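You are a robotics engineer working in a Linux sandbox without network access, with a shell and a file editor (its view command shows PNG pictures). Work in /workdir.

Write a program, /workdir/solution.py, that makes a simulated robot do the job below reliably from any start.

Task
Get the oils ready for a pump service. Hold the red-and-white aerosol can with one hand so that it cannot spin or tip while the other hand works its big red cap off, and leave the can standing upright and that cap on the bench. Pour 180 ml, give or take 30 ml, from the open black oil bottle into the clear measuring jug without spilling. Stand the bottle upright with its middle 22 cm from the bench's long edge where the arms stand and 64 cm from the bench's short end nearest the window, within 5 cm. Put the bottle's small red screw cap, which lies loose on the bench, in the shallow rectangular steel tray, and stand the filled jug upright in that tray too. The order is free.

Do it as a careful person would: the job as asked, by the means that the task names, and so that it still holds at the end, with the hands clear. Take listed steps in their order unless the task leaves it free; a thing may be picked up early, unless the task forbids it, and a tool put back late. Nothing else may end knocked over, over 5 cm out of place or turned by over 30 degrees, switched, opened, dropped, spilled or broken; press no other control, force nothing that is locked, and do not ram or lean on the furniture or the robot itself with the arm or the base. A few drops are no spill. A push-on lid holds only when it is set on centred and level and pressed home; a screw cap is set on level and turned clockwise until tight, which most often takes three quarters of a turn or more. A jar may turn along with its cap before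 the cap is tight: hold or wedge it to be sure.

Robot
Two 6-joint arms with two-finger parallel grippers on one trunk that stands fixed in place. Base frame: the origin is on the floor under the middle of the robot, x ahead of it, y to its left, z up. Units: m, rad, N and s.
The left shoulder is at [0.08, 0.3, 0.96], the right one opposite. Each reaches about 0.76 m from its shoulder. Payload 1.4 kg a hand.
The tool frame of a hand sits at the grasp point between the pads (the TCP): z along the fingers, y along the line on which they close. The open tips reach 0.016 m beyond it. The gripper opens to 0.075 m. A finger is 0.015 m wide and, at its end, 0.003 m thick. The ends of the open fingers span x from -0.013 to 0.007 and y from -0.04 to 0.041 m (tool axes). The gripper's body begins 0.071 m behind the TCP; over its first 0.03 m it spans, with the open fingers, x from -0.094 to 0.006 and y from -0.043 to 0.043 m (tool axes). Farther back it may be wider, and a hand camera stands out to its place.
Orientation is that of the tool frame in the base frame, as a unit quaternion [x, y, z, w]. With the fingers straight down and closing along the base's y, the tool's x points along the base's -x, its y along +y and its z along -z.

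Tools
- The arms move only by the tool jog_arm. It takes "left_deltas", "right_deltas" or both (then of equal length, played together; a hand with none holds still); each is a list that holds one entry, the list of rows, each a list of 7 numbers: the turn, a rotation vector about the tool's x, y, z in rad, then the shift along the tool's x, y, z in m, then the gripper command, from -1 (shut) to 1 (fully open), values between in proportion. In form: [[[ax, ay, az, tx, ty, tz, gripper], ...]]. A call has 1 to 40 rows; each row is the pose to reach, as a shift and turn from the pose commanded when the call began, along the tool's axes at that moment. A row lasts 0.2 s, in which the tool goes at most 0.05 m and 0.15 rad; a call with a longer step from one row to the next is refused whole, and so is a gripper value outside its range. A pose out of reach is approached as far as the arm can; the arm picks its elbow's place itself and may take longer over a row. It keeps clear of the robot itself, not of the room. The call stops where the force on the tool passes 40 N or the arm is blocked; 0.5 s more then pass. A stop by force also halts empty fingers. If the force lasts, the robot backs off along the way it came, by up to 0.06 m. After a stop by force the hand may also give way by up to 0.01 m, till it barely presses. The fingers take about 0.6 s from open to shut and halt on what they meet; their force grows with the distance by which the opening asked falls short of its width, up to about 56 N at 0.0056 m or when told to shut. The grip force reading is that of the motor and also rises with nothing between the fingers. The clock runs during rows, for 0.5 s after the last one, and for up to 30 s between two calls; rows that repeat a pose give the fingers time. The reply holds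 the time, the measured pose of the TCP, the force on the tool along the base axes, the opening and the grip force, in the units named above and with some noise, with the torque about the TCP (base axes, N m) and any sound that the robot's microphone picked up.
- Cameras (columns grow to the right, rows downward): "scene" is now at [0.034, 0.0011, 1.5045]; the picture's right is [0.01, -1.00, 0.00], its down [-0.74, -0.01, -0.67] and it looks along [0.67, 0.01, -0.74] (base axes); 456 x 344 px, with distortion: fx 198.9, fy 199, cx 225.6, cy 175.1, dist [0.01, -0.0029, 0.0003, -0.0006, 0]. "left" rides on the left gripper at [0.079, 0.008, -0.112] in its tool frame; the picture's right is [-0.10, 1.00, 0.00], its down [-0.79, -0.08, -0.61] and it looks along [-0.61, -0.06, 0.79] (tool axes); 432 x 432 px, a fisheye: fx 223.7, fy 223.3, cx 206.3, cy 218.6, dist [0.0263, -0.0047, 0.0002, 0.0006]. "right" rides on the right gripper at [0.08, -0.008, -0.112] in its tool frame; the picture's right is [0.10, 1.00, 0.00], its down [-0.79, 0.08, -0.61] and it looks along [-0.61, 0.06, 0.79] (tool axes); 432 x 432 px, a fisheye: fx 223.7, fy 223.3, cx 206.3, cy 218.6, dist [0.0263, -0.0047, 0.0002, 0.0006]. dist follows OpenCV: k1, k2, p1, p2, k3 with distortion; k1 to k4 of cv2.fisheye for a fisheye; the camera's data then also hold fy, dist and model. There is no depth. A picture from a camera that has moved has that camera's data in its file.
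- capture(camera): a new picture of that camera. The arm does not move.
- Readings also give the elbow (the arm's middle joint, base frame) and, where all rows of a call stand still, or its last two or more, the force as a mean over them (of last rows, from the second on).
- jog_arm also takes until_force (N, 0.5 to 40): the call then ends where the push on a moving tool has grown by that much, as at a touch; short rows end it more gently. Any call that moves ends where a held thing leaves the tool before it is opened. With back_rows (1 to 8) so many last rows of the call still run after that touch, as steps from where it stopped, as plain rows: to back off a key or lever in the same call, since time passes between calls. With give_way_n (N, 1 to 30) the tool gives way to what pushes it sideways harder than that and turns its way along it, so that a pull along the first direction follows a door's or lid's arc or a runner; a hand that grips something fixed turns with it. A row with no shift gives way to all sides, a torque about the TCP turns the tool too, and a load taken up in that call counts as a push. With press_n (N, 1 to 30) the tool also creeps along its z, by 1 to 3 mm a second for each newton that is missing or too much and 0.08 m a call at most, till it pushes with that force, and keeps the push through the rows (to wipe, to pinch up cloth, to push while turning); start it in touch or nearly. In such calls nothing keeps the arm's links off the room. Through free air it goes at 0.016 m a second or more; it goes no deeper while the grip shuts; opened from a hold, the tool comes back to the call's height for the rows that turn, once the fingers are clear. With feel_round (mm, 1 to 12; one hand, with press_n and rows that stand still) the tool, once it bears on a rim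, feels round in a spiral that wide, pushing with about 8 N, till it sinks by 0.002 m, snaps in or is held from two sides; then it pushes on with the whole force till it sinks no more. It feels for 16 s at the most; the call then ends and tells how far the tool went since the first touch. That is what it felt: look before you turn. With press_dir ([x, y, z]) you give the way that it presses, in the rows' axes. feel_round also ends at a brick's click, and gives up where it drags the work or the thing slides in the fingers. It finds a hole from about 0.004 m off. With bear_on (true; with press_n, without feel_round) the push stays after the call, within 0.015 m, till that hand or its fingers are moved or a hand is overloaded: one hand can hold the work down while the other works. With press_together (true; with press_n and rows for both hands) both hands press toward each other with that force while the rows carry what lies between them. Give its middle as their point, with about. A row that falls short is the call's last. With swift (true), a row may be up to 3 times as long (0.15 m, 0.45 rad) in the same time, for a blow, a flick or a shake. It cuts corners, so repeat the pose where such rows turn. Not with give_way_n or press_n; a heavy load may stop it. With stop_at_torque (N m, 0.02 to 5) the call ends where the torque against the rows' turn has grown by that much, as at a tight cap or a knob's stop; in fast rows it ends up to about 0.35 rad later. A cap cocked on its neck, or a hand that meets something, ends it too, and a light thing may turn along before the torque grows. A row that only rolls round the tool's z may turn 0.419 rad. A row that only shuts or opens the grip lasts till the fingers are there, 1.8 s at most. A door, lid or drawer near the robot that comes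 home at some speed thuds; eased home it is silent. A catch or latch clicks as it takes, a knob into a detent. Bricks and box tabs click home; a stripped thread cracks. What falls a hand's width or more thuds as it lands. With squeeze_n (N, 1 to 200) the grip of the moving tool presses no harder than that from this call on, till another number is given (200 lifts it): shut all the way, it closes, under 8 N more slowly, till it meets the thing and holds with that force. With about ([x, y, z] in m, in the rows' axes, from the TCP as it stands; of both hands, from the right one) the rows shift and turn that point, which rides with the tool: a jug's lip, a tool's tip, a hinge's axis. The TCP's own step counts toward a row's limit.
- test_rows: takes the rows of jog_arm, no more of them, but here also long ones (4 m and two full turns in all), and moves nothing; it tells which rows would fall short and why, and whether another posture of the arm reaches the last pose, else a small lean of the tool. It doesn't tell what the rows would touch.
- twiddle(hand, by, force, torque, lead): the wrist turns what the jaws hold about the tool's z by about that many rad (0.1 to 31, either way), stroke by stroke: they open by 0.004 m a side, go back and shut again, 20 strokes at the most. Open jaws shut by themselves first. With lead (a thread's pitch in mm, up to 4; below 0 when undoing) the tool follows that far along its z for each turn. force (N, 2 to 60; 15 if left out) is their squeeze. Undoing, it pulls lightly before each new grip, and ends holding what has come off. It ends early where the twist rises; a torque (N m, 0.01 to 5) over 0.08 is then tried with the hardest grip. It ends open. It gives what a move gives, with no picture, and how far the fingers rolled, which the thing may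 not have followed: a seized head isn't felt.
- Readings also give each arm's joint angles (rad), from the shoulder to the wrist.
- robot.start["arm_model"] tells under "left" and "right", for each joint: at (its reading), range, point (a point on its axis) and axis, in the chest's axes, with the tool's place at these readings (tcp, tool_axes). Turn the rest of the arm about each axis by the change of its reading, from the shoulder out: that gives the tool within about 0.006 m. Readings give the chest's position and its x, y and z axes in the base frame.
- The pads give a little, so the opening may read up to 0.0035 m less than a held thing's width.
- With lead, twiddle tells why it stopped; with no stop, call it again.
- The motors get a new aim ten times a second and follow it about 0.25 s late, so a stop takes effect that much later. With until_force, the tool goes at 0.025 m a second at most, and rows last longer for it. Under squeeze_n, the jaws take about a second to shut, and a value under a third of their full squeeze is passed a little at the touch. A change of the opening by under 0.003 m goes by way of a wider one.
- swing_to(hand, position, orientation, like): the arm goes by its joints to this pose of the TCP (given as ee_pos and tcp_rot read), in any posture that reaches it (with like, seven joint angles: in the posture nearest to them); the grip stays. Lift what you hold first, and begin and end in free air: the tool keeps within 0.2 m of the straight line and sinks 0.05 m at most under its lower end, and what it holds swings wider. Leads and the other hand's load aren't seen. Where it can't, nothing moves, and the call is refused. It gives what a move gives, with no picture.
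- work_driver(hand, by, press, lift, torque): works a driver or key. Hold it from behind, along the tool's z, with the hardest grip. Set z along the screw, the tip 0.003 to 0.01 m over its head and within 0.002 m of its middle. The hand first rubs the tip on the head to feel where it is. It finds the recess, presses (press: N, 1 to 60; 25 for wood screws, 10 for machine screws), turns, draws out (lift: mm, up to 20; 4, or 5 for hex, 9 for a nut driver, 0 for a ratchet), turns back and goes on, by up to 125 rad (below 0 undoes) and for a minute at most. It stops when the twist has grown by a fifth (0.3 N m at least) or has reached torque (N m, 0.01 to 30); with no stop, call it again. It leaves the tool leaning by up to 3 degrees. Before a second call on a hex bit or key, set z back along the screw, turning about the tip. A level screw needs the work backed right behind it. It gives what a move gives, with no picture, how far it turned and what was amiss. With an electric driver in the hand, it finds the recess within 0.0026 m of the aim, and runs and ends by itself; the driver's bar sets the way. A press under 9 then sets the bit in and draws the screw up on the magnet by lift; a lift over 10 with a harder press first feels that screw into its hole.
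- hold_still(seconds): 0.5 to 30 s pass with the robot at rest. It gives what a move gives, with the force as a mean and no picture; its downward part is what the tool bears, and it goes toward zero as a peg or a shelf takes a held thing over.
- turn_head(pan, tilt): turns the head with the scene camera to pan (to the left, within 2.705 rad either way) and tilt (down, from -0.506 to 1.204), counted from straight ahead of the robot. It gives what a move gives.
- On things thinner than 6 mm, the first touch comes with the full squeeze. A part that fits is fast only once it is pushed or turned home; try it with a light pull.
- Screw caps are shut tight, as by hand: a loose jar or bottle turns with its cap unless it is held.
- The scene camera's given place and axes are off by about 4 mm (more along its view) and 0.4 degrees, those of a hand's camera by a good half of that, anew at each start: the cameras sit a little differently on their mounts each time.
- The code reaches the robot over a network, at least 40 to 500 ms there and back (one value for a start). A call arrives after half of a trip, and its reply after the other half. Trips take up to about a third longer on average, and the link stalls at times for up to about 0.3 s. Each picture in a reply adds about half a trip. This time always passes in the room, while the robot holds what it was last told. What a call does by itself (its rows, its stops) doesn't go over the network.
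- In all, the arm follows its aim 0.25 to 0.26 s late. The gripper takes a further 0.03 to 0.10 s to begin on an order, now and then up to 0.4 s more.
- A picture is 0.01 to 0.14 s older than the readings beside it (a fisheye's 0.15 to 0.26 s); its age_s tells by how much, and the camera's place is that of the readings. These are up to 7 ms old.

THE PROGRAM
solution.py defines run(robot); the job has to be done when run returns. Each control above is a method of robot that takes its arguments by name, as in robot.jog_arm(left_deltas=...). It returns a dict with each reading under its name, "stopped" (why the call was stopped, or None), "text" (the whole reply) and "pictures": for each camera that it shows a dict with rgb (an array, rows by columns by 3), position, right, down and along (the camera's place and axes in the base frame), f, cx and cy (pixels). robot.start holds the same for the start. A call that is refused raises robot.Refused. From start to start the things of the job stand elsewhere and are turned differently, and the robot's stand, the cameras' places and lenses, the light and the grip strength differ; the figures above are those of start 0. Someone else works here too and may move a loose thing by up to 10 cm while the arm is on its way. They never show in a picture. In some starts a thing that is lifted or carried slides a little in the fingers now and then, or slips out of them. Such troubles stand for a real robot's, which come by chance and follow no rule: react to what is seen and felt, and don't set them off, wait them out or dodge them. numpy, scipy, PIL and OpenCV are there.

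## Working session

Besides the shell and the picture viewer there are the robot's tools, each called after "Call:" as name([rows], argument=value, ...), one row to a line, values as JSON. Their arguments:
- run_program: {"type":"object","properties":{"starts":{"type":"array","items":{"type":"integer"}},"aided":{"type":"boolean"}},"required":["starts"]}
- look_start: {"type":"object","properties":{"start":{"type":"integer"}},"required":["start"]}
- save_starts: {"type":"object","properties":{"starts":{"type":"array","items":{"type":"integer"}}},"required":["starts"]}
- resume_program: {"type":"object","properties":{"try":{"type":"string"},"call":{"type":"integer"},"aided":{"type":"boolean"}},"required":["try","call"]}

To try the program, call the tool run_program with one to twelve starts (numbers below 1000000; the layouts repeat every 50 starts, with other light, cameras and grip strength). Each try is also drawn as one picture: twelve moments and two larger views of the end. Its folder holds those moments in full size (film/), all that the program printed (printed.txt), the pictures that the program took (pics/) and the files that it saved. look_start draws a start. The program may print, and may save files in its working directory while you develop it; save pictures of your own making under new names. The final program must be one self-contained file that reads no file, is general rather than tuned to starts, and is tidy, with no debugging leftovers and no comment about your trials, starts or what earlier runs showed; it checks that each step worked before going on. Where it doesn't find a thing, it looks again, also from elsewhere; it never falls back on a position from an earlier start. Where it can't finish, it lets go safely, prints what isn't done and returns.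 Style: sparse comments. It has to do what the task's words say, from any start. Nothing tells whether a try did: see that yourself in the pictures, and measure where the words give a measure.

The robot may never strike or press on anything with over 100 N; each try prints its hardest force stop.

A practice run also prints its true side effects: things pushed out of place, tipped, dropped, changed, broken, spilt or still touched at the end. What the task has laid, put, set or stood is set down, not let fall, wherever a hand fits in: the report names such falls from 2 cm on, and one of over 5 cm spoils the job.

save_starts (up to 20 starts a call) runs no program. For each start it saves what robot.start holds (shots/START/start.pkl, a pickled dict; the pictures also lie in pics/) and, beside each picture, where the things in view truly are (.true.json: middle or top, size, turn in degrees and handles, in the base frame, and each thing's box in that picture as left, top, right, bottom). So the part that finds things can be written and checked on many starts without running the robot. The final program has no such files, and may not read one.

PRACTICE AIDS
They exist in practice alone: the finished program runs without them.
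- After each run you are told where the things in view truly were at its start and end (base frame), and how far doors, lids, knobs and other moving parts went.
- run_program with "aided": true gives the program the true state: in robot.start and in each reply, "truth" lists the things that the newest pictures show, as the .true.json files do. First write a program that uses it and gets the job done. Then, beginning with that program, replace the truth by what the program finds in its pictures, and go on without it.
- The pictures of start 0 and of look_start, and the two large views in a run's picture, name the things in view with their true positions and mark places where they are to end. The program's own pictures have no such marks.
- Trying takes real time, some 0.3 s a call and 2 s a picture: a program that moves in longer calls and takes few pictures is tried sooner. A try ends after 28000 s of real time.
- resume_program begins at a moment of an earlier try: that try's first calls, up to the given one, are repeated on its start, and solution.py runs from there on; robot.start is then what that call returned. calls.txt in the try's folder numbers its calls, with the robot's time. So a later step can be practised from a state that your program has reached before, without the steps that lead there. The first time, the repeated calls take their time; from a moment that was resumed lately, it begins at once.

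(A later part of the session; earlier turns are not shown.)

```bash
cd /workdir && cat dev/src/c_things.py dev/src/d_plan.py dev/src/e_camera.py
```

```text
# ---------------------------------------------------------------- the things

CAN_R, CAN_TOP, BIG_CAP_FOOT, BIG_CAP_H = 0.033, 0.161, 0.130, 0.046
JUG_H, JUG_FLOOR, JUG_INNER, JUG_WALL, JUG_TAPER = 0.145, 0.0025, 0.0475, 0.002, 0.075
TRAY_X, TRAY_Y, TRAY_H, TRAY_FLOOR = 0.092, 0.065, 0.022, 0.002
MOUTH = 0.218

# Upright blocks with rounded corners: x, y, half length, half width, corner radius, bottom, top.
BLOCKS = {kind: np.array(blocks, float) for kind, blocks in {
    'can': [(0, 0, 0, 0, CAN_R, 0, BIG_CAP_FOOT + BIG_CAP_H)],
    'open can': [(0, 0, 0, 0, CAN_R, 0, CAN_TOP)],
    'big cap': [(0, 0, 0, 0, CAN_R, 0, BIG_CAP_H)],
    'small cap': [(0, 0, 0, 0, 0.02, 0, 0.022)],
    'bottle': [(0, 0, 0.0485, 0.019, 0.01, 0, 0.168), (0, 0, 0.028, 0.014, 0.01, 0.168, 0.192), (0, 0, 0, 0, 0.017, 0.192, 0.223)],
    'jug': [(0, 0, 0, 0, 0.052, 0, 0.035), (0, 0, 0, 0, 0.061, 0.035, JUG_H), (0.08, 0, 0.021, 0.01, 0, 0.03, 0.14), (-0.058, 0, 0, 0, 0.014, 0.125, JUG_H)],
    'tray': [(x, 0, 0, TRAY_Y, 0.003, 0, TRAY_H) for x in (-TRAY_X, TRAY_X)] + [(0, y, TRAY_X, 0, 0.003, 0, TRAY_H) for y in (-TRAY_Y, TRAY_Y)],
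    'clutter': [(1, 0, 1, 2, 0, 0, 0.14)],
}.items()}


def section(half_x, half_y, radius, z, n=24):
    u = heading((np.arange(n) + 0.5) * 2 * np.pi / n)
    return np.sign(u) * [half_x, half_y, 0] + radius * u + z * UP


def skin(kind):
    """Points on the surface of a thing, in its own frame."""
    rings = [section(hx, hy, r, z, 12) + [x, y, 0] for x, y, hx, hy, r, z0, z1 in BLOCKS[kind]
             for z in np.linspace(z0, z1, 2 + int((z1 - z0) / 0.045))]
    sides = [(ring + np.roll(ring, 1, 0))[::3] / 2 for ring in rings]
    return np.vstack(rings + sides + [rings[0] / 2])


@dataclass
class Thing:
    kind: str
    at: np.ndarray
    yaw: float = 0.

    @property
    def frame(self):
        return pose(self.at, turn(2, self.yaw))

    def gap(self, points):
        local, blocks = (points - self.at) @ turn(2, self.yaw), BLOCKS[self.kind]
        dx, dy = (np.abs(local[..., i, None] - blocks[:, i]) - blocks[:, i + 2] for i in (0, 1))
        flat = np.hypot(np.maximum(dx, 0), np.maximum(dy, 0)) + np.minimum(np.maximum(dx, dy), 0) - blocks[:, 4]
        high = local[..., 2, None] - blocks[:, 6]
        return (np.hypot(np.maximum(flat, 0), np.maximum(high, 0)) + np.minimum(np.maximum(flat, high), 0)).min(-1)


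@dataclass
class Grips:
    """Ways to take one kind of thing: tool poses in its frame, and the level or downward ways in to them."""
    poses: np.ndarray
    ways: np.ndarray
    merit: np.ndarray
    opening: float
    width: float


AZIMUTHS = np.arange(48) * np.pi / 24


def camera_drop(dip):
    return 0.098 * np.cos(dip) - 0.11 * np.sin(dip)


def can_grips():
    azimuth, dip = grid(AZIMUTHS, [0.14, 0.22, 0.3]).T
    p = np.outer(np.maximum(camera_drop(dip) + 0.021, 0.085), UP) - 0.003 * heading(azimuth)
    return Grips(pose(p, aimed(azimuth, dip)), 0.1 * heading(azimuth), -0.04 * dip, OPEN, 0.065)


def bottle_grips():
    azimuth, dip = grid([0, np.pi], [0.15, 0.25, 0.35, 0.45]).T
    p = np.outer(np.maximum(camera_drop(dip) + 0.032, 0.09), UP) - (0.003 + 0.045 * dip[:, None]) * heading(azimuth)
    return Grips(pose(p, aimed(azimuth, dip)), 0.1 * heading(azimuth), -0.02 * dip, OPEN, 0.057)


def neck_grips():
    azimuth, dip = grid(AZIMUTHS, [0.35, 0.55, 0.75]).T
    return Grips(pose(0.215 * UP - 0.003 * heading(azimuth), aimed(azimuth, dip)), 0.06 * heading(azimuth) - 0.04 * UP, 0 * dip, 0.065, 0.032)


def small_cap_grips():
    azimuth, dip = grid(AZIMUTHS, [0.85, 1.05, 1.25]).T
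    return Grips(pose(0.02 * UP - 0.005 * heading(azimuth), aimed(azimuth, dip)), 0.015 * heading(azimuth) - 0.07 * UP, 0 * dip, 0.065, 0.039)


def jug_grips():
    """Pinches on the wall, away from the handle and the spout."""
    azimuth, dip, side = grid(AZIMUTHS[np.abs(np.cos(AZIMUTHS)) > 0.7], [0.75, 0.95], [-1, 1]).T
    height = JUG_H - 0.018
    p = (JUG_INNER + JUG_WALL / 2 + JUG_TAPER * height) * heading(azimuth + side * np.pi / 2) + height * UP
    R = turn(2, azimuth) @ turn(0, -side * JUG_TAPER) @ aimed(0., dip)
    return Grips(pose(p, R), np.outer(np.ones_like(dip), -0.075 * UP), -0.02 * np.sin(azimuth) ** 2, 0.04, 0.002)


# ---------------------------------------------------------------- planning

class Space:
    """What an arm has to keep clear of."""

    def __init__(self, things, other_arm=None):
        self.things, self.other_arm = things, other_arm

    def gap(self, centres, radii):
        gaps = [(thing.gap(centres) - radii).min(-1) for thing in self.things] + [np.ones(centres.shape[:-2])]
        if self.other_arm is not None:
            points, sizes = self.other_arm
            for group in (sizes == 0, sizes > 0):
                distance, nearest = cKDTree(points[group]).query(centres, distance_upper_bound=0.15)
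                gaps.append((distance - np.r_[sizes[group], 0][nearest] - radii).min(-1) - 0.008)
        return np.min(gaps, 0)

    def rate(self, side, paths, hand, enough=0.04):
        """For each path of tool poses: its clearance, with a little added for joints far from their ends."""
        q = ik(side, paths)
        free = slack(q).min(-1)
        score = np.full(len(paths), -1.)
        for part in np.array_split(np.flatnonzero(free > 0.04), 1 + q.size // 3000):
            if len(part):
                gap = self.gap(*arm_balls(side, q[part], hand)).min(-1)
                score[part] = np.minimum(gap, enough) + 0.04 * (np.minimum(free[part], 0.3) - 0.3)
        return score

    def route(self, side, start, goal, hand, level, margin=0.035):
        """Tool poses from start to goal, straight if level is set, else by the joints."""
        def leg(a, b):
            if level:
                return line(a, b)
            qa, qb = ik(side, a), ik(side, b)
            n = int(max(np.abs(qb - qa).sum() / 0.13, np.abs(qb - qa)[:3].max() / 0.06)) + 1
            return fk(side, qa + np.outer(np.arange(1, n + 1) / n, qb - qa))

        def room(poses):
            q = ik(side, poses)
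            centres, radii = arm_balls(side, q, hand)
            gap = np.minimum(self.gap(centres, radii), (centres[..., 2] - radii).min(-1) - BENCH_Z)
            return np.where(slack(q) > -0.03, gap, -1)

        def detours():
            yield []
            for z in np.arange(0.84, 1.26, 0.04):
                yield [moved(T, (z - T[2, 3]) * UP) for T in (start, goal) if T[2, 3] < z - 0.01]
            rng, whole = np.random.default_rng(0), offset(start, goal)
            for spread in np.linspace(0.3, 1.3, 150):
                yield [moved(nudged(start, whole * (t + spread * rng.uniform(-0.3, 0.3))), spread * rng.uniform([-0.15, -0.15, 0], [0.12, 0.15, 0.3])) for t in (0, 1)]

        ends = np.array([start, goal])
        at_ends, best = room(ends), (-1, None)
        for vias in detours():
            if vias and (room(np.array(vias)) < 0).any():
                continue
            stops = [start, *vias, goal]
            legs = [leg(a, b) for a, b in zip(stops, stops[1:])]
            path = np.concatenate(legs)
            away = np.linalg.norm(path[:, None, :3, 3] - ends[:, :3, 3], axis=-1)
            short = (room(path) - np.minimum((at_ends - 0.003 + 0.2 * away).min(-1), margin)).min()
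            if short > best[0]:
                best = short, legs
            if short >= 0:
                break
        if best[0] < -0.4 * margin:
            raise Trouble('no free way for the arm')
        return best[1]


# ---------------------------------------------------------------- cameras

def blur(image, sigma):
    return cv2.GaussianBlur(image, (0, 0), sigma)


def sample(image, uv, mode=cv2.INTER_LINEAR):
    flat = np.asarray(uv, np.float32).reshape(-1, 2)
    rows = np.resize(flat, (len(flat) // 1024 + 1, 1024, 2))
    values = cv2.remap(image, rows, None, mode).reshape((-1,) + image.shape[2:])
    return values[:len(flat)].reshape(uv.shape[:-1] + image.shape[2:])


class View:
    """A picture with its lens. read is the camera's pose as reported, T the corrected one."""

    def __init__(self, picture):
        self.rgb = picture['rgb'].astype(np.float32)
        u, _, vt = np.linalg.svd(np.array([picture['right'], picture['down'], picture['along']], float).T)
        self.read = self.T = pose(picture['position'], u @ vt)
        self.f = np.array([picture['f'], picture.get('fy', picture['f'])])
        self.c = np.array([picture['cx'], picture['cy']])
        self.k = np.array(picture['dist'], float)
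        self.fisheye = picture['model'] == 'fisheye'
        self.free = np.ones(self.rgb.shape[:2], np.float32)

    @property
    def eye(self):
        return self.T[:3, 3]

    @property
    def pixels(self):
        return np.stack(np.meshgrid(*map(np.arange, self.free.shape[::-1])), -1)

    def stretch(self, a):
        k = self.k
        return 1 + a * (k[0] + a * (k[1] + a * (k[2] + a * k[3] if self.fisheye else k[4])))

    def project(self, points, T=None):
        T = self.T if T is None else T
        X = (points - T[:3, 3]) @ T[:3, :3]
        r = np.hypot(X[..., 0], X[..., 1]) + 1e-12
        angle = np.arctan2(r, X[..., 2])
        if not self.fisheye:
            angle = np.tan(np.minimum(angle, 1.15))
        return X[..., :2] * (angle * self.stretch(angle ** 2) / r)[..., None] * self.f + self.c

    def rays(self, uv):
        """Unit directions in the camera's axes."""
        m = (uv - self.c) / self.f
        angle = r = np.hypot(m[..., 0], m[..., 1]) + 1e-12
        for _ in range(5):
            angle = r / self.stretch(angle ** 2)
        if not self.fisheye:
            angle = np.arctan(angle)
        return np.concatenate([m * (np.sin(angle) / r)[..., None], np.cos(angle)[..., None]], -1)

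    def inside(self, points):
        return sample(self.free, self.project(points)) > 0.99
```

```bash
cd /workdir && cat dev/src/f_reg.py dev/src/g_gauge.py dev/src/h_arm.py
```

```text
# ---------------------------------------------------------------- calibration on the bench's texture

RES = 0.0025
PLANE = np.stack(np.meshgrid(np.arange(0.15, 1.2, RES), np.arange(-1.05, 0.9, RES), [BENCH_Z], indexing='ij'), -1)[:, :, 0]


def log_grey(rgb):
    return np.log(rgb.mean(-1) + 8)


def masked_blur(image, mask, sigma):
    return blur(image * mask, sigma) / (blur(mask, sigma) + 1e-4)


def texture(image, ok, fine, wide):
    mask = ok.astype(np.float32)
    detail = masked_blur(image, mask, fine) - masked_blur(image, mask, wide)
    return mask * detail / np.sqrt(masked_blur(detail ** 2, mask, wide) + 0.015 ** 2)


def align_roughly(view, bench, known, reach=14, half=11):
    """Turns a hand camera's pose until patches of its picture match the map of the bench."""
    h, w = view.free.shape
    uv = view.pixels[::2, ::2] + 0.5
    local = view.rays(uv)
    rays = local @ view.T[:3, :3].T
    hits = view.eye + rays * ((BENCH_Z - view.eye[2]) / np.minimum(rays[..., 2:], -1e-3))
    cells = ((hits - PLANE[0, 0]) / RES)[..., [1, 0]]
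    ok = (sample(known.astype(np.float32), cells) > 0.9) & (rays[..., 2] < -0.15)
    free = view.free[::2, ::2] > 0
    expected = texture(sample(blur(bench, 1), cells), ok, 0.8, 4)
    seen = np.pad(texture(cv2.resize(log_grey(view.rgb), (w // 2, h // 2), interpolation=cv2.INTER_AREA), free, 0.8, 4), reach)
    matches, at = [], []
    for i, j in itertools.product(range(half, h // 2 - half, 10), range(half, w // 2 - half, 10)):
        patch = np.s_[i - half:i + half + 1, j - half:j + half + 1]
        if ok[patch].mean() > 0.6 and free[patch].mean() > 0.5:
            match = cv2.matchTemplate(seen[i - half:i + half + 1 + 2 * reach, j - half:j + half + 1 + 2 * reach], expected[patch], cv2.TM_CCORR)
            matches.append(cv2.dilate(np.maximum(match, 0) ** 2, np.ones((3, 3))))
            at.append((i, j))
    if len(at) < 4:
        return view.T
    rows, columns = np.array(at).T
    steps = np.radians(np.arange(-10, 10.1, 0.67))
    turns = grid(steps, steps, steps[::2])
    turns = rot(turns[np.linalg.norm(turns, axis=1) < 0.18])
    shift = np.rint((view.project(local[rows, columns] @ turns, np.eye(4)) - uv[rows, columns]) / 2).astype(int) + reach
    within = np.clip(shift, 0, 2 * reach)
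    score = (np.array(matches)[np.arange(len(at)), within[..., 1], within[..., 0]] * (within == shift).all(-1)).sum(1)
    return view.T @ pose([0, 0, 0], turns[score.argmax()])


def align(view, T, bench, known, scene_eye):
    """The hand camera's pose that best matches the map, its information, and how it hangs on the scene camera's pose."""
    def usable(points, T):
        near = np.linalg.norm((points - T[:3, 3])[..., :2], axis=-1) < 4.5 * (T[2, 3] - BENCH_Z)
        return near & (sample(view.free, view.project(points, T)) > 0.99)

    rows, columns = np.nonzero(known[::4, ::4] & usable(PLANE[::4, ::4], T))
    if len(rows) < 50:
        return None
    box = np.s_[max(4 * rows.min() - 8, 0):4 * rows.max() + 8, max(4 * columns.min() - 8, 0):4 * columns.max() + 8]
    points, grey = PLANE[box], blur(log_grey(view.rgb), 0.6)
    prior = np.diag([0.008 ** -2] * 3 + [0.06 ** -2] * 3)

    def jacobian(slope, rays):
        g = np.c_[slope, -(slope * rays[:, :2]).sum(1) / rays[:, 2]]
        return np.hstack([g, np.cross(rays, g)])

    for fine, wide in [(3.5, 12)] * 4 + [(2, 7)] * 4 + [(1.3, 5)] * 4:
        ok = known[box] & usable(points, T)
        a, b = texture(bench[box], ok, 0.8 * fine, wide), texture(sample(grey, view.project(points, T)), ok, fine, wide)
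        match = blur(a * b, 2 * wide) / np.sqrt(blur(a * a, 2 * wide) * blur(b * b, 2 * wide) + 1e-4)
        weight = np.clip(match, 0.05, 0.9) ** 2
        weight = weight / (1 - weight) * cv2.erode(ok.astype(np.uint8), np.ones((5, 5)))
        use = weight > 0.02
        if use.sum() < 100:
            return None
        slope, rays, residual = np.stack(np.gradient((a + b) / 2, RES), -1)[use], points[use] - T[:3, 3], (b - a)[use]
        far = ((rays ** 2).sum(1) / rays[:, 2] / 0.5) ** 2
        J = jacobian(slope, rays)
        weighted = J.T * (weight[use] / (1 + (residual / 0.7) ** 2) / (1 + far) / (30 * fine ** 2))
        information = weighted @ J
        T = nudged(T, np.linalg.solve(information + prior, 1.3 * weighted @ residual - prior @ offset(view.T, T)))
    if (match[ok] > 0.6).mean() < 0.25:
        return None
    return T, information, np.linalg.solve(information + 0.01 * prior, weighted @ jacobian(slope, points[use] - scene_eye))


class Calibration:
    """Each arm's joint offsets and each camera's mounting error, fitted to aligned hand pictures."""
    SIGMA = np.r_[np.tile(np.r_[0.02, 0.02, 0.03, 0.05, 0.03, 0.04, [0.002] * 3, [0.003] * 3], 2), [0.004] * 3, [0.006] * 3]
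    NOISE = np.diag([0.0007 ** 2] * 3 + [0.002 ** 2] * 3)

    def __init__(self):
        self.x, self.looks = np.zeros(30), []

    def offsets(self, side):
        return self.x[12 * SIDES.index(side):][:6]

    def count(self, side):
        return sum(look[0] == side for look in self.looks)

    def correct(self, side, q, T):
        return fk(side, q + self.offsets(side)) @ np.linalg.inv(fk(side, q)) @ T

    def hand_camera(self, side, q, T):
        mount = self.x[12 * SIDES.index(side) + 6:][:6]
        return self.correct(side, q, T) @ pose(mount[:3], rot(mount[3:]))

    def scene_camera(self, T):
        return T @ pose(self.x[24:27], rot(self.x[27:]))

    def add(self, side, q, read, found, information, coupling):
        weight = np.linalg.inv(np.linalg.inv(information + np.eye(6)) + self.NOISE)
        self.looks.append((side, q, read, found, weight, coupling, self.x[24:].copy()))
        for _ in range(4):
            normal, pull = np.diag(self.SIGMA ** -2), -self.x / self.SIGMA ** 2
            for side, q, read, found, weight, coupling, scene_then in self.looks:
                T = self.hand_camera(side, q, read)
                places, axes, _ = chain(side, q + self.offsets(side))
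                J, k = np.zeros((6, 30)), 12 * SIDES.index(side)
                J[:, k:k + 6] = np.vstack([np.cross(axes, T[:3, 3] - places).T, axes.T])
                J[:, k + 6:k + 12] = np.kron(np.eye(2), T[:3, :3])
                J[:, 24:] = -coupling
                residual = offset(T, found) + coupling @ (self.x[24:] - scene_then)
                weight = weight / (1 + residual @ weight @ residual / 40)
                normal += J.T @ weight @ J
                pull += J.T @ weight @ residual
            self.x = self.x + np.linalg.solve(normal, pull)


# ---------------------------------------------------------------- the oil's level

def millilitres(depth):
    low, high = JUG_INNER, JUG_INNER + JUG_TAPER * depth
    return 1e6 * np.pi * depth * (low * low + low * high + high * high) / 3


def yellowness(rgb):
    logs = np.log(rgb + 8)
    return (logs[..., 0] + logs[..., 1]) / 2 - logs[..., 2]


class Gauge:
    """Measures the oil in the jug by comparing pictures with one of the empty jug from the same place."""

    def __init__(self, empty, at):
        self.view, self.at = empty, at + JUG_FLOOR * UP
        self.empty = yellowness(empty.rgb)

    def read(self, view):
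        oil = yellowness(view.rgb) - self.empty
        facing = bearing(view.eye - self.at)
        heights = np.arange(-0.02, 0.075, 0.0005)
        u = heading(facing + np.linspace(-0.7, 0.7, 21))
        def profile(u):
            return np.median(sample(oil, view.project(self.at + (JUG_INNER + JUG_TAPER * heights[:, None, None]) * u + heights[:, None, None] * UP)), 1)
        near, far = profile(u), profile(-u)
        if near.max() < 0.15:
            return 0.
        foot = heights[np.argmax(near > 0.5 * near.max())]
        surface = np.flatnonzero(far > 0.06)
        if not len(surface): return 0.
        top = surface[-1]
        top = np.flatnonzero(far > 0.5 * far[max(top - 12, 0)])[-1]
        note('gauge', foot, heights[top])  #D
        return millilitres(max(heights[top] - np.clip(foot, -.003, .003), 0))


# ---------------------------------------------------------------- arm control

class Arm:
    """Drives one soft arm to true poses, allowing for its joint offsets, friction and load."""
    STICK = np.array([0., 0., 0., 0., 0., 0.])

    def __init__(self, job, side):
        self.job, self.side = job, side
        self.opening, self.load = OPEN, 0.
        self.held, self.hold = None, np.eye(4)
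        self.resync()

    def resync(self):
        self.command, self.aim = self.read, self.pose
        self.trim, self.drag = np.zeros(6), np.zeros(6)

    @property
    def read(self):
        return pose(self.job.now[self.side + '_ee_pos'], Rotation.from_quat(self.job.now[self.side + '_tcp_rot']).as_matrix())

    @property
    def q(self):
        raw, mirror = self.job.now[self.side + '_joint angles'], -1 if self.side == 'left' else 1
        return np.array([mirror * raw[0], raw[1], raw[3], raw[4], mirror * (raw[5] - np.pi / 2), mirror * raw[6]])

    @property
    def pose(self):
        return self.job.calibration.correct(self.side, self.q, self.read)

    @property
    def width(self):
        return self.job.now[self.side + '_grip_width']

    def hand(self):
        if self.held is None:
            return hand_balls(self.opening)
        points = apply(self.hold, skin(self.held.kind))
        return np.vstack([hand_balls(self.width), np.c_[points, np.zeros(len(points))]])

    def balls(self):
        return arm_balls(self.side, ik(self.side, self.pose), self.hand())

    def play(self, path, load=None, **options):
        """Follows true poses, one a row, while the load that is allowed for goes over to the given one."""
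        side, q = self.side, ik(self.side, path)
        loads = np.linspace(self.load, self.load if load is None else load, len(path) + 1)[1:]
        centre = apply(path @ self.hold, 0.07 * UP[None])[:, 0]
        motors = q - self.job.calibration.offsets(side) - loads[:, None] * sag(side, q, centre) + self.trim
        for motor, step in zip(motors, np.diff(q, axis=0, prepend=ik(side, self.aim)[None])):
            self.drag = np.clip(self.drag + step, -np.maximum(self.STICK, -self.drag), np.maximum(self.STICK, self.drag))
            motor += self.drag
        commands = [self.command, *fk(side, np.clip(motors, LOW, HIGH))]
        commands = np.concatenate([line(a, b, 0.048, 0.145) for a, b in zip(commands, commands[1:])])
        self.aim, self.load = path[-1], loads[-1]
        grip = 2 * self.opening / OPEN - 1
        for part in np.array_split(commands, 1 + (len(commands) - 1) // 40):
            local = np.linalg.inv(self.command) @ part
            rows = np.c_[rotvec(local[:, :3, :3]), local[:, :3, 3], np.full(len(part), grip)]
            self.job.now = self.job.robot.jog_arm(**{self.side + '_deltas': [rows.tolist()]}, **options)
            self.command = part[-1]
            note_move(self, part)  #D
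            if self.job.now['stopped']:
                self.resync()
                raise Trouble(f"the {side} arm was stopped: {self.job.now['stopped']}")

    def follow(self, legs):
        """Eases along each leg in turn."""
        path, last = [], self.aim
        for leg in legs:
            first, final = line(last, leg[0], 0.012, 0.04), line(leg[-2] if len(leg) > 1 else last, leg[-1], 0.008, 0.03)
            path += [final] if len(leg) == 1 else [first, leg[1:-1], final]
            last = leg[-1]
        self.play(np.concatenate(path))

    def slide(self, goal, step=0.008, **options):
        self.play(line(self.aim, goal, step, 0.04), **options)

    def wait(self, rows=2, **options):
        self.play(np.array([self.aim] * rows), **options)

    def settle(self, tolerance=0.0015, tries=3):
        for _ in range(tries):
            error = offset(self.pose, self.aim)
            if np.linalg.norm(error[:3]) < tolerance and np.linalg.norm(error[3:]) < 10 * tolerance:
                break
            self.trim = self.trim + ik(self.side, self.aim) - ik(self.side, self.pose)
            self.wait()

    def jaws(self, opening):
        if opening != self.opening:
            self.opening = opening
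            self.wait(4)
```

```bash
cd /workdir && cat dev/src/j_job.py
```

```text
# ---------------------------------------------------------------- the job

WEIGHT = {'can': 3.4, 'open can': 3.3, 'bottle': 4.6, 'jug': 3.0, 'small cap': 0., 'big cap': 0.}
TARGET_ML, ML_WEIGHT = 180, 0.0086


class Job:
    def __init__(self, robot):
        self.robot, self.now = robot, robot.start
        self.calibration = Calibration()
        self.arms = {side: Arm(self, side) for side in SIDES}
        self.things, self.clutter = {}, []
        self.poured = 0.

    # ------------------------------------------------------------ moving about

    def other(self, arm):
        return self.arms[SIDES[arm.side == 'left']]

    def space(self, arm, without=None):
        things = [thing for name, thing in self.things.items() if name != without and all(thing is not a.held for a in self.arms.values())]
        return Space(things + self.clutter, self.other(arm).balls())

    def travel(self, arm, goal, margin=0.035):
        arm.follow(self.space(arm).route(arm.side, arm.aim, goal, arm.hand(), arm.held is not None, margin))

    def park(self, arm):
        rest = fk(arm.side, [1.1 if arm.side == 'left' else -1.1, -0.3, 1.7, 0.9, 0, 0])
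        if np.abs(offset(arm.aim, rest)).max() > 0.05:
            arm.trim = np.zeros(6)
            self.travel(arm, rest)

    def rise(self, arm):
        q = ik(arm.side, arm.aim)
        arm.follow([fk(arm.side, q - np.outer(np.linspace(0.05, 0.75, 13), np.eye(6)[1]))])
        self.park(arm)

    def vantages(self, arm, point, azimuths, ranges, elevations):
        """Hand poses whose camera sees a point a little below the fingertips, and how good each is."""
        azimuth, distance, elevation = grid(azimuths, ranges, elevations).T
        eyes = point - distance[:, None] * aimed(azimuth, elevation)[..., 2]
        R = aimed(azimuth, elevation + 0.33)
        poses = pose(eyes - R @ CAMERA_ON_HAND, R)
        space = self.space(arm)
        score = space.rate(arm.side, poses[:, None], arm.hand(), 0.05)
        sight = eyes[:, None] + (point - eyes)[:, None] * np.linspace(0, 0.9, 12)[:, None]
        others = Space([thing for thing in space.things if apart(thing.at, point) > 0.02 and thing.kind not in ('tray', 'clutter')])
        return poses, score - 0.5 * np.maximum(0.05 - others.gap(sight, 0), 0)

    def overlook(self, arm, point, azimuth):
        azimuths = azimuth + np.linspace(-1.2, 1.2, 13)
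        ranges, elevations = [0.27, 0.32, 0.38], [0.5, 0.7, 0.9]
        poses, score = self.vantages(arm, point, azimuths, ranges, elevations)
        score -= np.abs(grid(azimuths, ranges, elevations) - [azimuth, 0.27, 0.7]) @ [0.015, 0.05, 0.01]
        if score.max() < 0:
            raise Trouble('no place to look from')
        self.travel(arm, poses[score.argmax()])

    # ------------------------------------------------------------ picking up and setting down

    def grip_scores(self, arm, name, grips, frame):
        grasps, ways = frame @ grips.poses, grips.ways @ frame[:3, :3].T
        paths = np.stack([moved(grasps, -back * ways) for back in (1, 0.5, 0)] + [moved(grasps, 0.04 * UP)], 1)
        return self.space(arm, name).rate(arm.side, paths, hand_balls(grips.opening)) + grips.merit

    def choose_grip(self, name, grips, sides, need, usable=None):
        """The best arm and grip with enough clearance; usable tells how well one serves what follows."""
        scores = np.array([self.grip_scores(self.arms[side], name, grips, self.things[name].frame) - 0.01 * i for i, side in enumerate(sides)])
        best = need, None
        for i, k in np.array(np.unravel_index(np.argsort(-scores, None), scores.shape)).T:
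            if scores[i, k] <= best[0]:
                break
            score = min(scores[i, k], usable(self.arms[sides[i]], k)) if usable else scores[i, k]
            if score > best[0]:
                best = score, (self.arms[sides[i]], k)
        note('grip', name, best[0], best[1] and (best[1][0].side, best[1][1]))  #D
        return best[1]

    def pick(self, name, grips, sides, need, usable=None):
        for _ in range(4):
            choice = self.choose_grip(name, grips, sides, need, usable)
            if choice is None:
                raise Trouble(f'no room to take the {name}')
            arm, k = choice
            self.park(self.other(arm))
            if self.reach(arm, name, grips, k):
                self.close(arm, name, grips, k)
                return arm
        raise Trouble(f'the {name} is not where it was seen')

    def reach(self, arm, name, grips, k):
        """Brings the open fingers round a thing; gives up as soon as something is found to have moved."""
        thing = self.things[name]

        def stage(back):
            return moved(thing.frame @ grips.poses[k], -back * thing.frame[:3, :3] @ grips.ways[k])

        arm.opening = grips.opening
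        self.overlook(arm, thing.at + 0.5 * BLOCKS[thing.kind][:, 6].max() * UP, bearing(stage(0)[:3, 2]))
        if self.review(arm):
            return False
        self.travel(arm, stage(1))
        for back in (0.45, 0):
            arm.settle()
            if not self.confirm(arm, name):
                self.withdraw(arm, stage(1))
                return False
            arm.slide(stage(back))
        arm.settle(0.003, 1)
        return True

    def withdraw(self, arm, goal):
        arm.slide(goal, 0.012)

    def close(self, arm, name, grips, k):
        thing = self.things[name]
        arm.way = grips.ways[k] @ grips.poses[k, :3, :3]
        arm.clearance = grips.opening
        arm.jaws(0.)
        if abs(arm.width - grips.width) > 0.005:
            self.let_go(arm)
            raise Trouble(f'the fingers missed the {name}')
        nominal = np.linalg.inv(grips.poses[k])
        slip = (np.linalg.inv(arm.pose) @ thing.frame - nominal)[:3, 3] * [1, 0, 1]
        arm.held, arm.hold = thing, moved(nominal, slip)
        arm.aim = thing.frame @ np.linalg.inv(arm.hold)
        arm.slide(moved(arm.aim, 0.01 * UP), 0.002, load=self.weight(thing))
        arm.slide(moved(arm.aim, 0.02 * UP))
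        arm.settle(0.004, 2)
        self.snap(arm, 'lifted')  #D

    def weight(self, thing):
        return WEIGHT[thing.kind] - (thing.kind == 'bottle') * ML_WEIGHT * self.poured

    def let_go(self, arm):
        arm.held = None
        arm.jaws(arm.clearance)
        self.snap(arm, 'released')  #D
        self.withdraw(arm, moved(arm.aim, -arm.aim[:3, :3] @ arm.way))
        arm.trim = np.zeros(6)

    def place_scores(self, arm, name, frames, hold, way, opening):
        tools = frames @ np.linalg.inv(hold)
        ways = tools[:, :3, :3] @ way
        space, points = self.space(arm, name), skin(self.things[name].kind)
        paths = np.stack([moved(tools, -back * ways) for back in (1, 0.5, 0)] + [moved(tools, 0.04 * UP)], 1)
        score = space.rate(arm.side, paths, hand_balls(opening))
        some = score > -0.02
        score[some] = np.minimum(score[some], 0.8 * score[some].clip(0) * 0.2 + space.gap(apply(frames[some], points), 0))
        return score

    def place(self, arm, name, options):
        """Sets the held thing down on the best of the frames that options gives, with their merits."""
        thing = arm.held
        for look_again in (True, False):
            frames, merit = options()
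            score = self.place_scores(arm, name, frames, arm.hold, arm.way, arm.clearance) + merit
            note('place', name, score.max(), frames[score.argmax(), :3, 3])  #D
            if score.max() < -0.02:
                raise Trouble(f'no room to set the {name} down')
            frame = frames[score.argmax()]
            tool = frame @ np.linalg.inv(arm.hold)
            self.travel(arm, moved(tool, 0.04 * UP))
            arm.settle(0.002)
            if not (look_again and self.review(arm)):
                break
        arm.slide(moved(tool, 0.012 * UP))
        arm.settle(0.002, 2)
        self.set_down(arm, tool)
        thing.at, thing.yaw = frame[:3, 3].copy(), bearing(frame[:3, 0])
        self.let_go(arm)

    def set_down(self, arm, tool):
        arm.slide(moved(tool, -0.003 * UP), 0.004)
        arm.wait(3, load=0.)
        self.snap(arm, 'down')  #D

    # ------------------------------------------------------------ the can

    def spots(self, centre, radii):
        offsets = np.vstack([[0, 0, 0]] + [r * heading(AZIMUTHS[::4]) for r in radii])
        return centre + offsets, np.linalg.norm(offsets, axis=1)

    def frames(self, spots, merit, yaws):
        return pose(spots[:, None], turn(2, yaws)).reshape(-1, 4, 4), np.repeat(merit, len(yaws))

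    def can_places(self):
        spots, distance = self.spots(self.can_home, [0.015, 0.03])
        crowding = np.maximum(0.13 - np.linalg.norm(spots - self.goal, axis=1), 0)
        frames, merit = self.frames(spots, -0.3 * distance - 0.6 * crowding, np.array([0, -0.2, 0.2]))
        return frames, merit - merit.max() - 0.02 * np.abs(bearing(frames[:, :3, 0]))

    def big_cap_places(self):
        others = [thing for name, thing in self.things.items() if name != 'big cap']
        ys = [thing.at[1] for thing in others]
        spots = grid(self.edge + np.arange(0.06, 0.3, 0.03), np.arange(min(ys), max(ys) + 0.05, 0.03), [BENCH_Z])
        room = np.minimum(Space(others + self.clutter).gap(spots[:, None], CAN_R), np.linalg.norm(spots - self.goal, axis=1) - 0.13)
        room -= self.untidy(spots)
        best = np.argsort(-room)[:24]
        return self.frames(spots[best], 0.4 * (np.minimum(room[best], 0.1) - 0.1), AZIMUTHS[::2])

    def meeting(self, holder, puller, grasp):
        """Where the can is held up so that both hands reach it; grasp is the puller's pose on the can."""
        sign = 1 if holder.side == 'right' else -1
        x, y, z, azimuth, lean = grid(np.arange(0.26, 0.5, 0.04), [-0.14, -0.08, -0.02, 0.04], np.arange(0.87, 1.08, 0.04), np.arange(1.3, 2.05, 0.15), [0.15, 0.3, 0.45]).T
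        frames = pose(np.c_[x, sign * y, z], turn(2, sign * azimuth) @ turn(1, lean) @ turn(2, -bearing(np.linalg.inv(holder.hold)[:3, 2])))
        held, pulls, axis = frames @ np.linalg.inv(holder.hold), frames @ grasp, frames[:, :3, 2]
        back = frames[:, :3, :3] @ heading(bearing(grasp[:3, 2]))
        holds, pulls = np.stack([held, moved(held, -0.06 * axis)], 1), np.stack([moved(pulls, -0.09 * back), pulls, moved(pulls, 0.1 * axis)], 1)
        easy = (slack(ik(holder.side, holds)).min(1) > 0.15) & (slack(ik(puller.side, pulls)).min(1) > 0.15)
        space = Space(self.space(holder).things)
        score = np.minimum(space.rate(holder.side, holds[easy], holder.hand(), 0.05), space.rate(puller.side, pulls[easy], hand_balls(OPEN), 0.05))
        if score.max() < 0.01:
            raise Trouble('no room for both hands at the can')
        score -= (0.1 * np.maximum(self.edge + 0.04 - x, 0) + 0.02 * z + 0.005 * lean)[easy]
        note('meet', score.max(), frames[easy][score.argmax(), :3, 3], lean[easy][score.argmax()])  #D
        return held[easy][score.argmax()]

    def pull_cap(self, holder, puller):
        azimuth = bearing(np.linalg.inv(holder.hold)[:3, 2]) + np.pi
        grasp = pose((BIG_CAP_FOOT + 0.028) * UP - 0.007 * heading(azimuth), aimed(azimuth, 0.7))
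        self.travel(holder, self.meeting(holder, puller, grasp))
        holder.settle(0.003)
        can = holder.pose @ holder.hold
        way, axis = 0.09 * can[:3, :3] @ heading(azimuth), can[:3, 2]
        puller.opening = OPEN
        self.travel(puller, moved(can @ grasp, -way))
        for back in (0.5, 0):
            puller.settle()
            can = self.spot_cap(puller, can)
            puller.slide(moved(can @ grasp, -back * way))
        puller.settle(0.003, 1)
        self.snap(puller, 'at cap')  #D
        puller.way, puller.clearance = way @ puller.aim[:3, :3], OPEN
        puller.jaws(0.)
        if abs(puller.width - 2 * CAN_R) > 0.005:
            self.let_go(puller)
            raise Trouble('the fingers missed the big cap')

        def span():
            return (puller.pose - holder.pose)[:3, 3] @ axis

        before = span()
        for arm, pull in itertools.islice(itertools.cycle([(puller, 0.03), (holder, -0.022)]), 8):
            arm.slide(moved(arm.aim, pull * axis), 0.005)
            if span() - before > 0.065:
                break
        else:
            raise Trouble('the big cap did not come off')
        holder.held.kind = 'open can'
        puller.held = self.things['big cap'] = Thing('big cap', can[:3, 3])
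        puller.hold = np.linalg.inv(moved(grasp, -BIG_CAP_FOOT * UP))
        puller.way = np.array([0.02, 0, -0.07]) @ aimed(0., 0.7)
        self.snap(puller, 'pulled')  #D
        puller.slide(moved(puller.aim, -way), 0.015)

    def uncap(self, need):
        holder = self.pick('can', can_grips(), ('right', 'left'), need)
        self.can_home = holder.held.at.copy()
        puller = self.other(holder)
        self.pull_cap(holder, puller)
        self.park(puller)
        self.place(holder, 'can', self.can_places)
        self.park(holder)
        self.place(puller, 'big cap', self.big_cap_places)
        self.park(puller)

    # ------------------------------------------------------------ the bottle

    def bottle_places(self):
        spots, distance = self.spots(self.goal, [0.015, 0.028])
        return self.frames(spots, -0.45 * distance, AZIMUTHS)

    def turn_bottle(self, need):
        """Lifts the bottle by its neck and stands it where a hand can take it by its narrow side."""
        right, grips, necks = self.arms['right'], bottle_grips(), neck_grips()
        spots, distance = self.spots(self.things['bottle'].at, [0.04, 0.08])
        spots = np.vstack([spots, self.spots(self.goal, [0.04, 0.08])[0]])
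        spots = spots[spots[:, 0] > self.edge + 0.08]
        frames, merit = self.frames(spots, -0.08 * np.linalg.norm(spots - self.things['bottle'].at, axis=1), AZIMUTHS[::2])
        sides = replace(grips, poses=grips.poses[1:2], ways=grips.ways[1:2], merit=grips.merit[1:2])
        space = self.space(right, 'bottle')
        tools = frames @ sides.poses[0]
        paths = np.stack([moved(tools, -back * frames[:, :3, :3] @ sides.ways[0]) for back in (1, 0.5, 0)], 1)
        ease = np.minimum(space.rate('right', paths, hand_balls(OPEN)), space.gap(apply(frames, skin('bottle')), 0)) + merit
        best = np.argsort(-ease)[:40]
        frames = np.concatenate([frames[best], frames[best] @ pose([0, 0, 0], turn(2, np.pi))])
        merit = np.tile(ease[best] - 0.04, 2)

        def usable(arm, k):
            T = necks.poses[k]
            return (self.place_scores(arm, 'bottle', frames, np.linalg.inv(T), necks.ways[k] @ T[:3, :3], necks.opening) + merit).max() + 0.01

        arm = self.pick('bottle', necks, ('right',), need, usable)
        self.place(arm, 'bottle', lambda: (frames, merit))

    def take_bottle(self, need):
        if self.choose_grip('bottle', bottle_grips(), ('right',), need + 0.003) is None:
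            self.turn_bottle(need)
        return self.pick('bottle', bottle_grips(), ('right',), need - 0.003)

    def pour_poses(self, arm, azimuth, sense, tilts):
        """Tool poses that tip the held bottle over its broad side, with the mouth above the jug."""
        tool = np.linalg.inv(arm.hold)
        tool = pose([0, 0, 0], turn(2, -np.pi * (tool[0, 2] < 0))) @ tool
        across = sense * heading(azimuth + np.pi / 2)
        upright = np.cos(np.minimum(tilts, np.pi / 2))[:, None]
        mouth = self.things['jug'].at + (JUG_H + 0.075 + 0.1 * upright ** 2) * UP - (0.024 + 0.1 * np.maximum(1 - tilts[:, None] / 0.8, 0)) * across
        R = turn(2, azimuth) @ turn(0, -sense * tilts)
        return pose(mouth - R @ (MOUTH * UP), R) @ tool

    def plan_pour(self, arm, watcher):
        tilts = np.radians([0, 25, 50, 70, 90, 107])
        options = grid(AZIMUTHS - np.pi, [1, -1])
        paths = np.array([self.pour_poses(arm, azimuth, sense, tilts) for azimuth, sense in options])
        things = self.space(arm).things
        score = Space(things).rate(arm.side, paths, arm.hand(), 0.02)
        score += Space([thing for thing in things if thing.kind != 'jug']).rate(arm.side, paths, arm.hand(), 0.05)
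        poses, sight = self.vantages(watcher, self.things['jug'].at + 0.02 * UP, AZIMUTHS, [0.28, 0.32], [0.36, 0.45])
        sight -= np.tile([0, 0.004, 0.004, 0.008], len(AZIMUTHS))
        good = np.argsort(-sight)[:40]
        poses, sight, best = poses[good], sight[good], (0, None)
        for k in np.argsort(-score):
            if score[k] + sight[0] <= best[0]:
                break
            centres, radii = arm_balls(arm.side, ik(arm.side, paths[k]), arm.hand())
            swept = Space([], (centres.reshape(-1, 3), np.tile(radii, len(tilts))))
            watch = np.minimum(sight, swept.rate(watcher.side, poses[:, None], watcher.hand(), 0.05))
            if min(score[k], watch.max()) > 0.005 and score[k] + watch.max() > best[0]:
                best = score[k] + watch.max(), (*options[k], poses[watch.argmax()])
        note('pour plan', best[0], best[1] and best[1][:2], best[1] and best[1][2][:3, 3], best[1] and bearing(best[1][2][:3, 2]))  #D
        if best[1] is None:
            raise Trouble('no room to pour')
        return best[1]

    def pour(self, arm):
        watcher = self.other(arm)
        watcher.opening = OPEN
        for _ in range(4):
            azimuth, sense, post = self.plan_pour(arm, watcher)
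            jug = self.things['jug'].at
            self.overlook(watcher, jug + 0.07 * UP, bearing(post[:3, 2]))
            if self.review(watcher):
                continue
            self.travel(watcher, post)
            self.travel(arm, self.pour_poses(arm, azimuth, sense, np.zeros(1))[0])
            if self.confirm(watcher, 'jug'):
                break
        else:
            raise Trouble('the jug is not where it was seen')

        def tip(start, end, step, **options):
            tilts = np.radians(np.linspace(start, end, 2 + int(abs(end - start) / step))[1:])
            arm.play(self.pour_poses(arm, azimuth, sense, tilts), **options)

        arm.settle(0.004, 2)
        tip(0, 55, 3)
        arm.settle(0.003, 2)
        tip(55, 76, 2)
        arm.settle(0.003, 2)
        gauge = Gauge(self.snap(watcher, 'empty'), self.things['jug'].at)
        tilt, rate, then = 76., 0., self.now['clock']
        while self.poured + 0.9 * rate < TARGET_ML - 3 and tilt < 112:
            step = 2. if self.poured < 3 else np.clip((9 - rate) / 6, 0, 1)
            tip(tilt, tilt + step, 1.1, load=self.weight(arm.held))
            tilt += step
            level = max(gauge.read(self.snap(watcher, 'pour')), self.poured)
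            rate, then, self.poured = (level - self.poured) / (self.now['clock'] - then), self.now['clock'], level
            note('pour', then, tilt, level, rate)  #D
        tip(tilt, 70, 5)
        tip(70, 0, 4)
        self.poured = gauge.read(self.snap(watcher, 'full'))
        note('poured', self.poured)  #D
        self.park(watcher)

    def fill_jug(self, need):
        arm = self.take_bottle(need)
        self.pour(arm)
        self.place(arm, 'bottle', self.bottle_places)
        self.park(arm)

    # ------------------------------------------------------------ the tray

    def tray_places(self, along, across):
        spots = apply(self.things['tray'].frame, grid([-along, along], across, [TRAY_FLOOR]))
        return self.frames(spots, np.zeros(len(spots)), AZIMUTHS)

    def stow(self, name, grips, places, need):
        def usable(arm, k):
            T = grips.poses[k]
            return self.place_scores(arm, name, places()[0], np.linalg.inv(T), grips.ways[k] @ T[:3, :3], grips.opening).max() + 0.025

        arm = self.pick(name, grips, ('left',), need, usable)
        self.place(arm, name, places)
        self.park(arm)

    def stow_cap(self, need):
        self.stow('small cap', small_cap_grips(), lambda: self.tray_places(0.056, [-0.02, 0, 0.02]), need)

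    def stow_jug(self, need):
        self.stow('jug', jug_grips(), lambda: self.tray_places(0.023, [0]), need)
```

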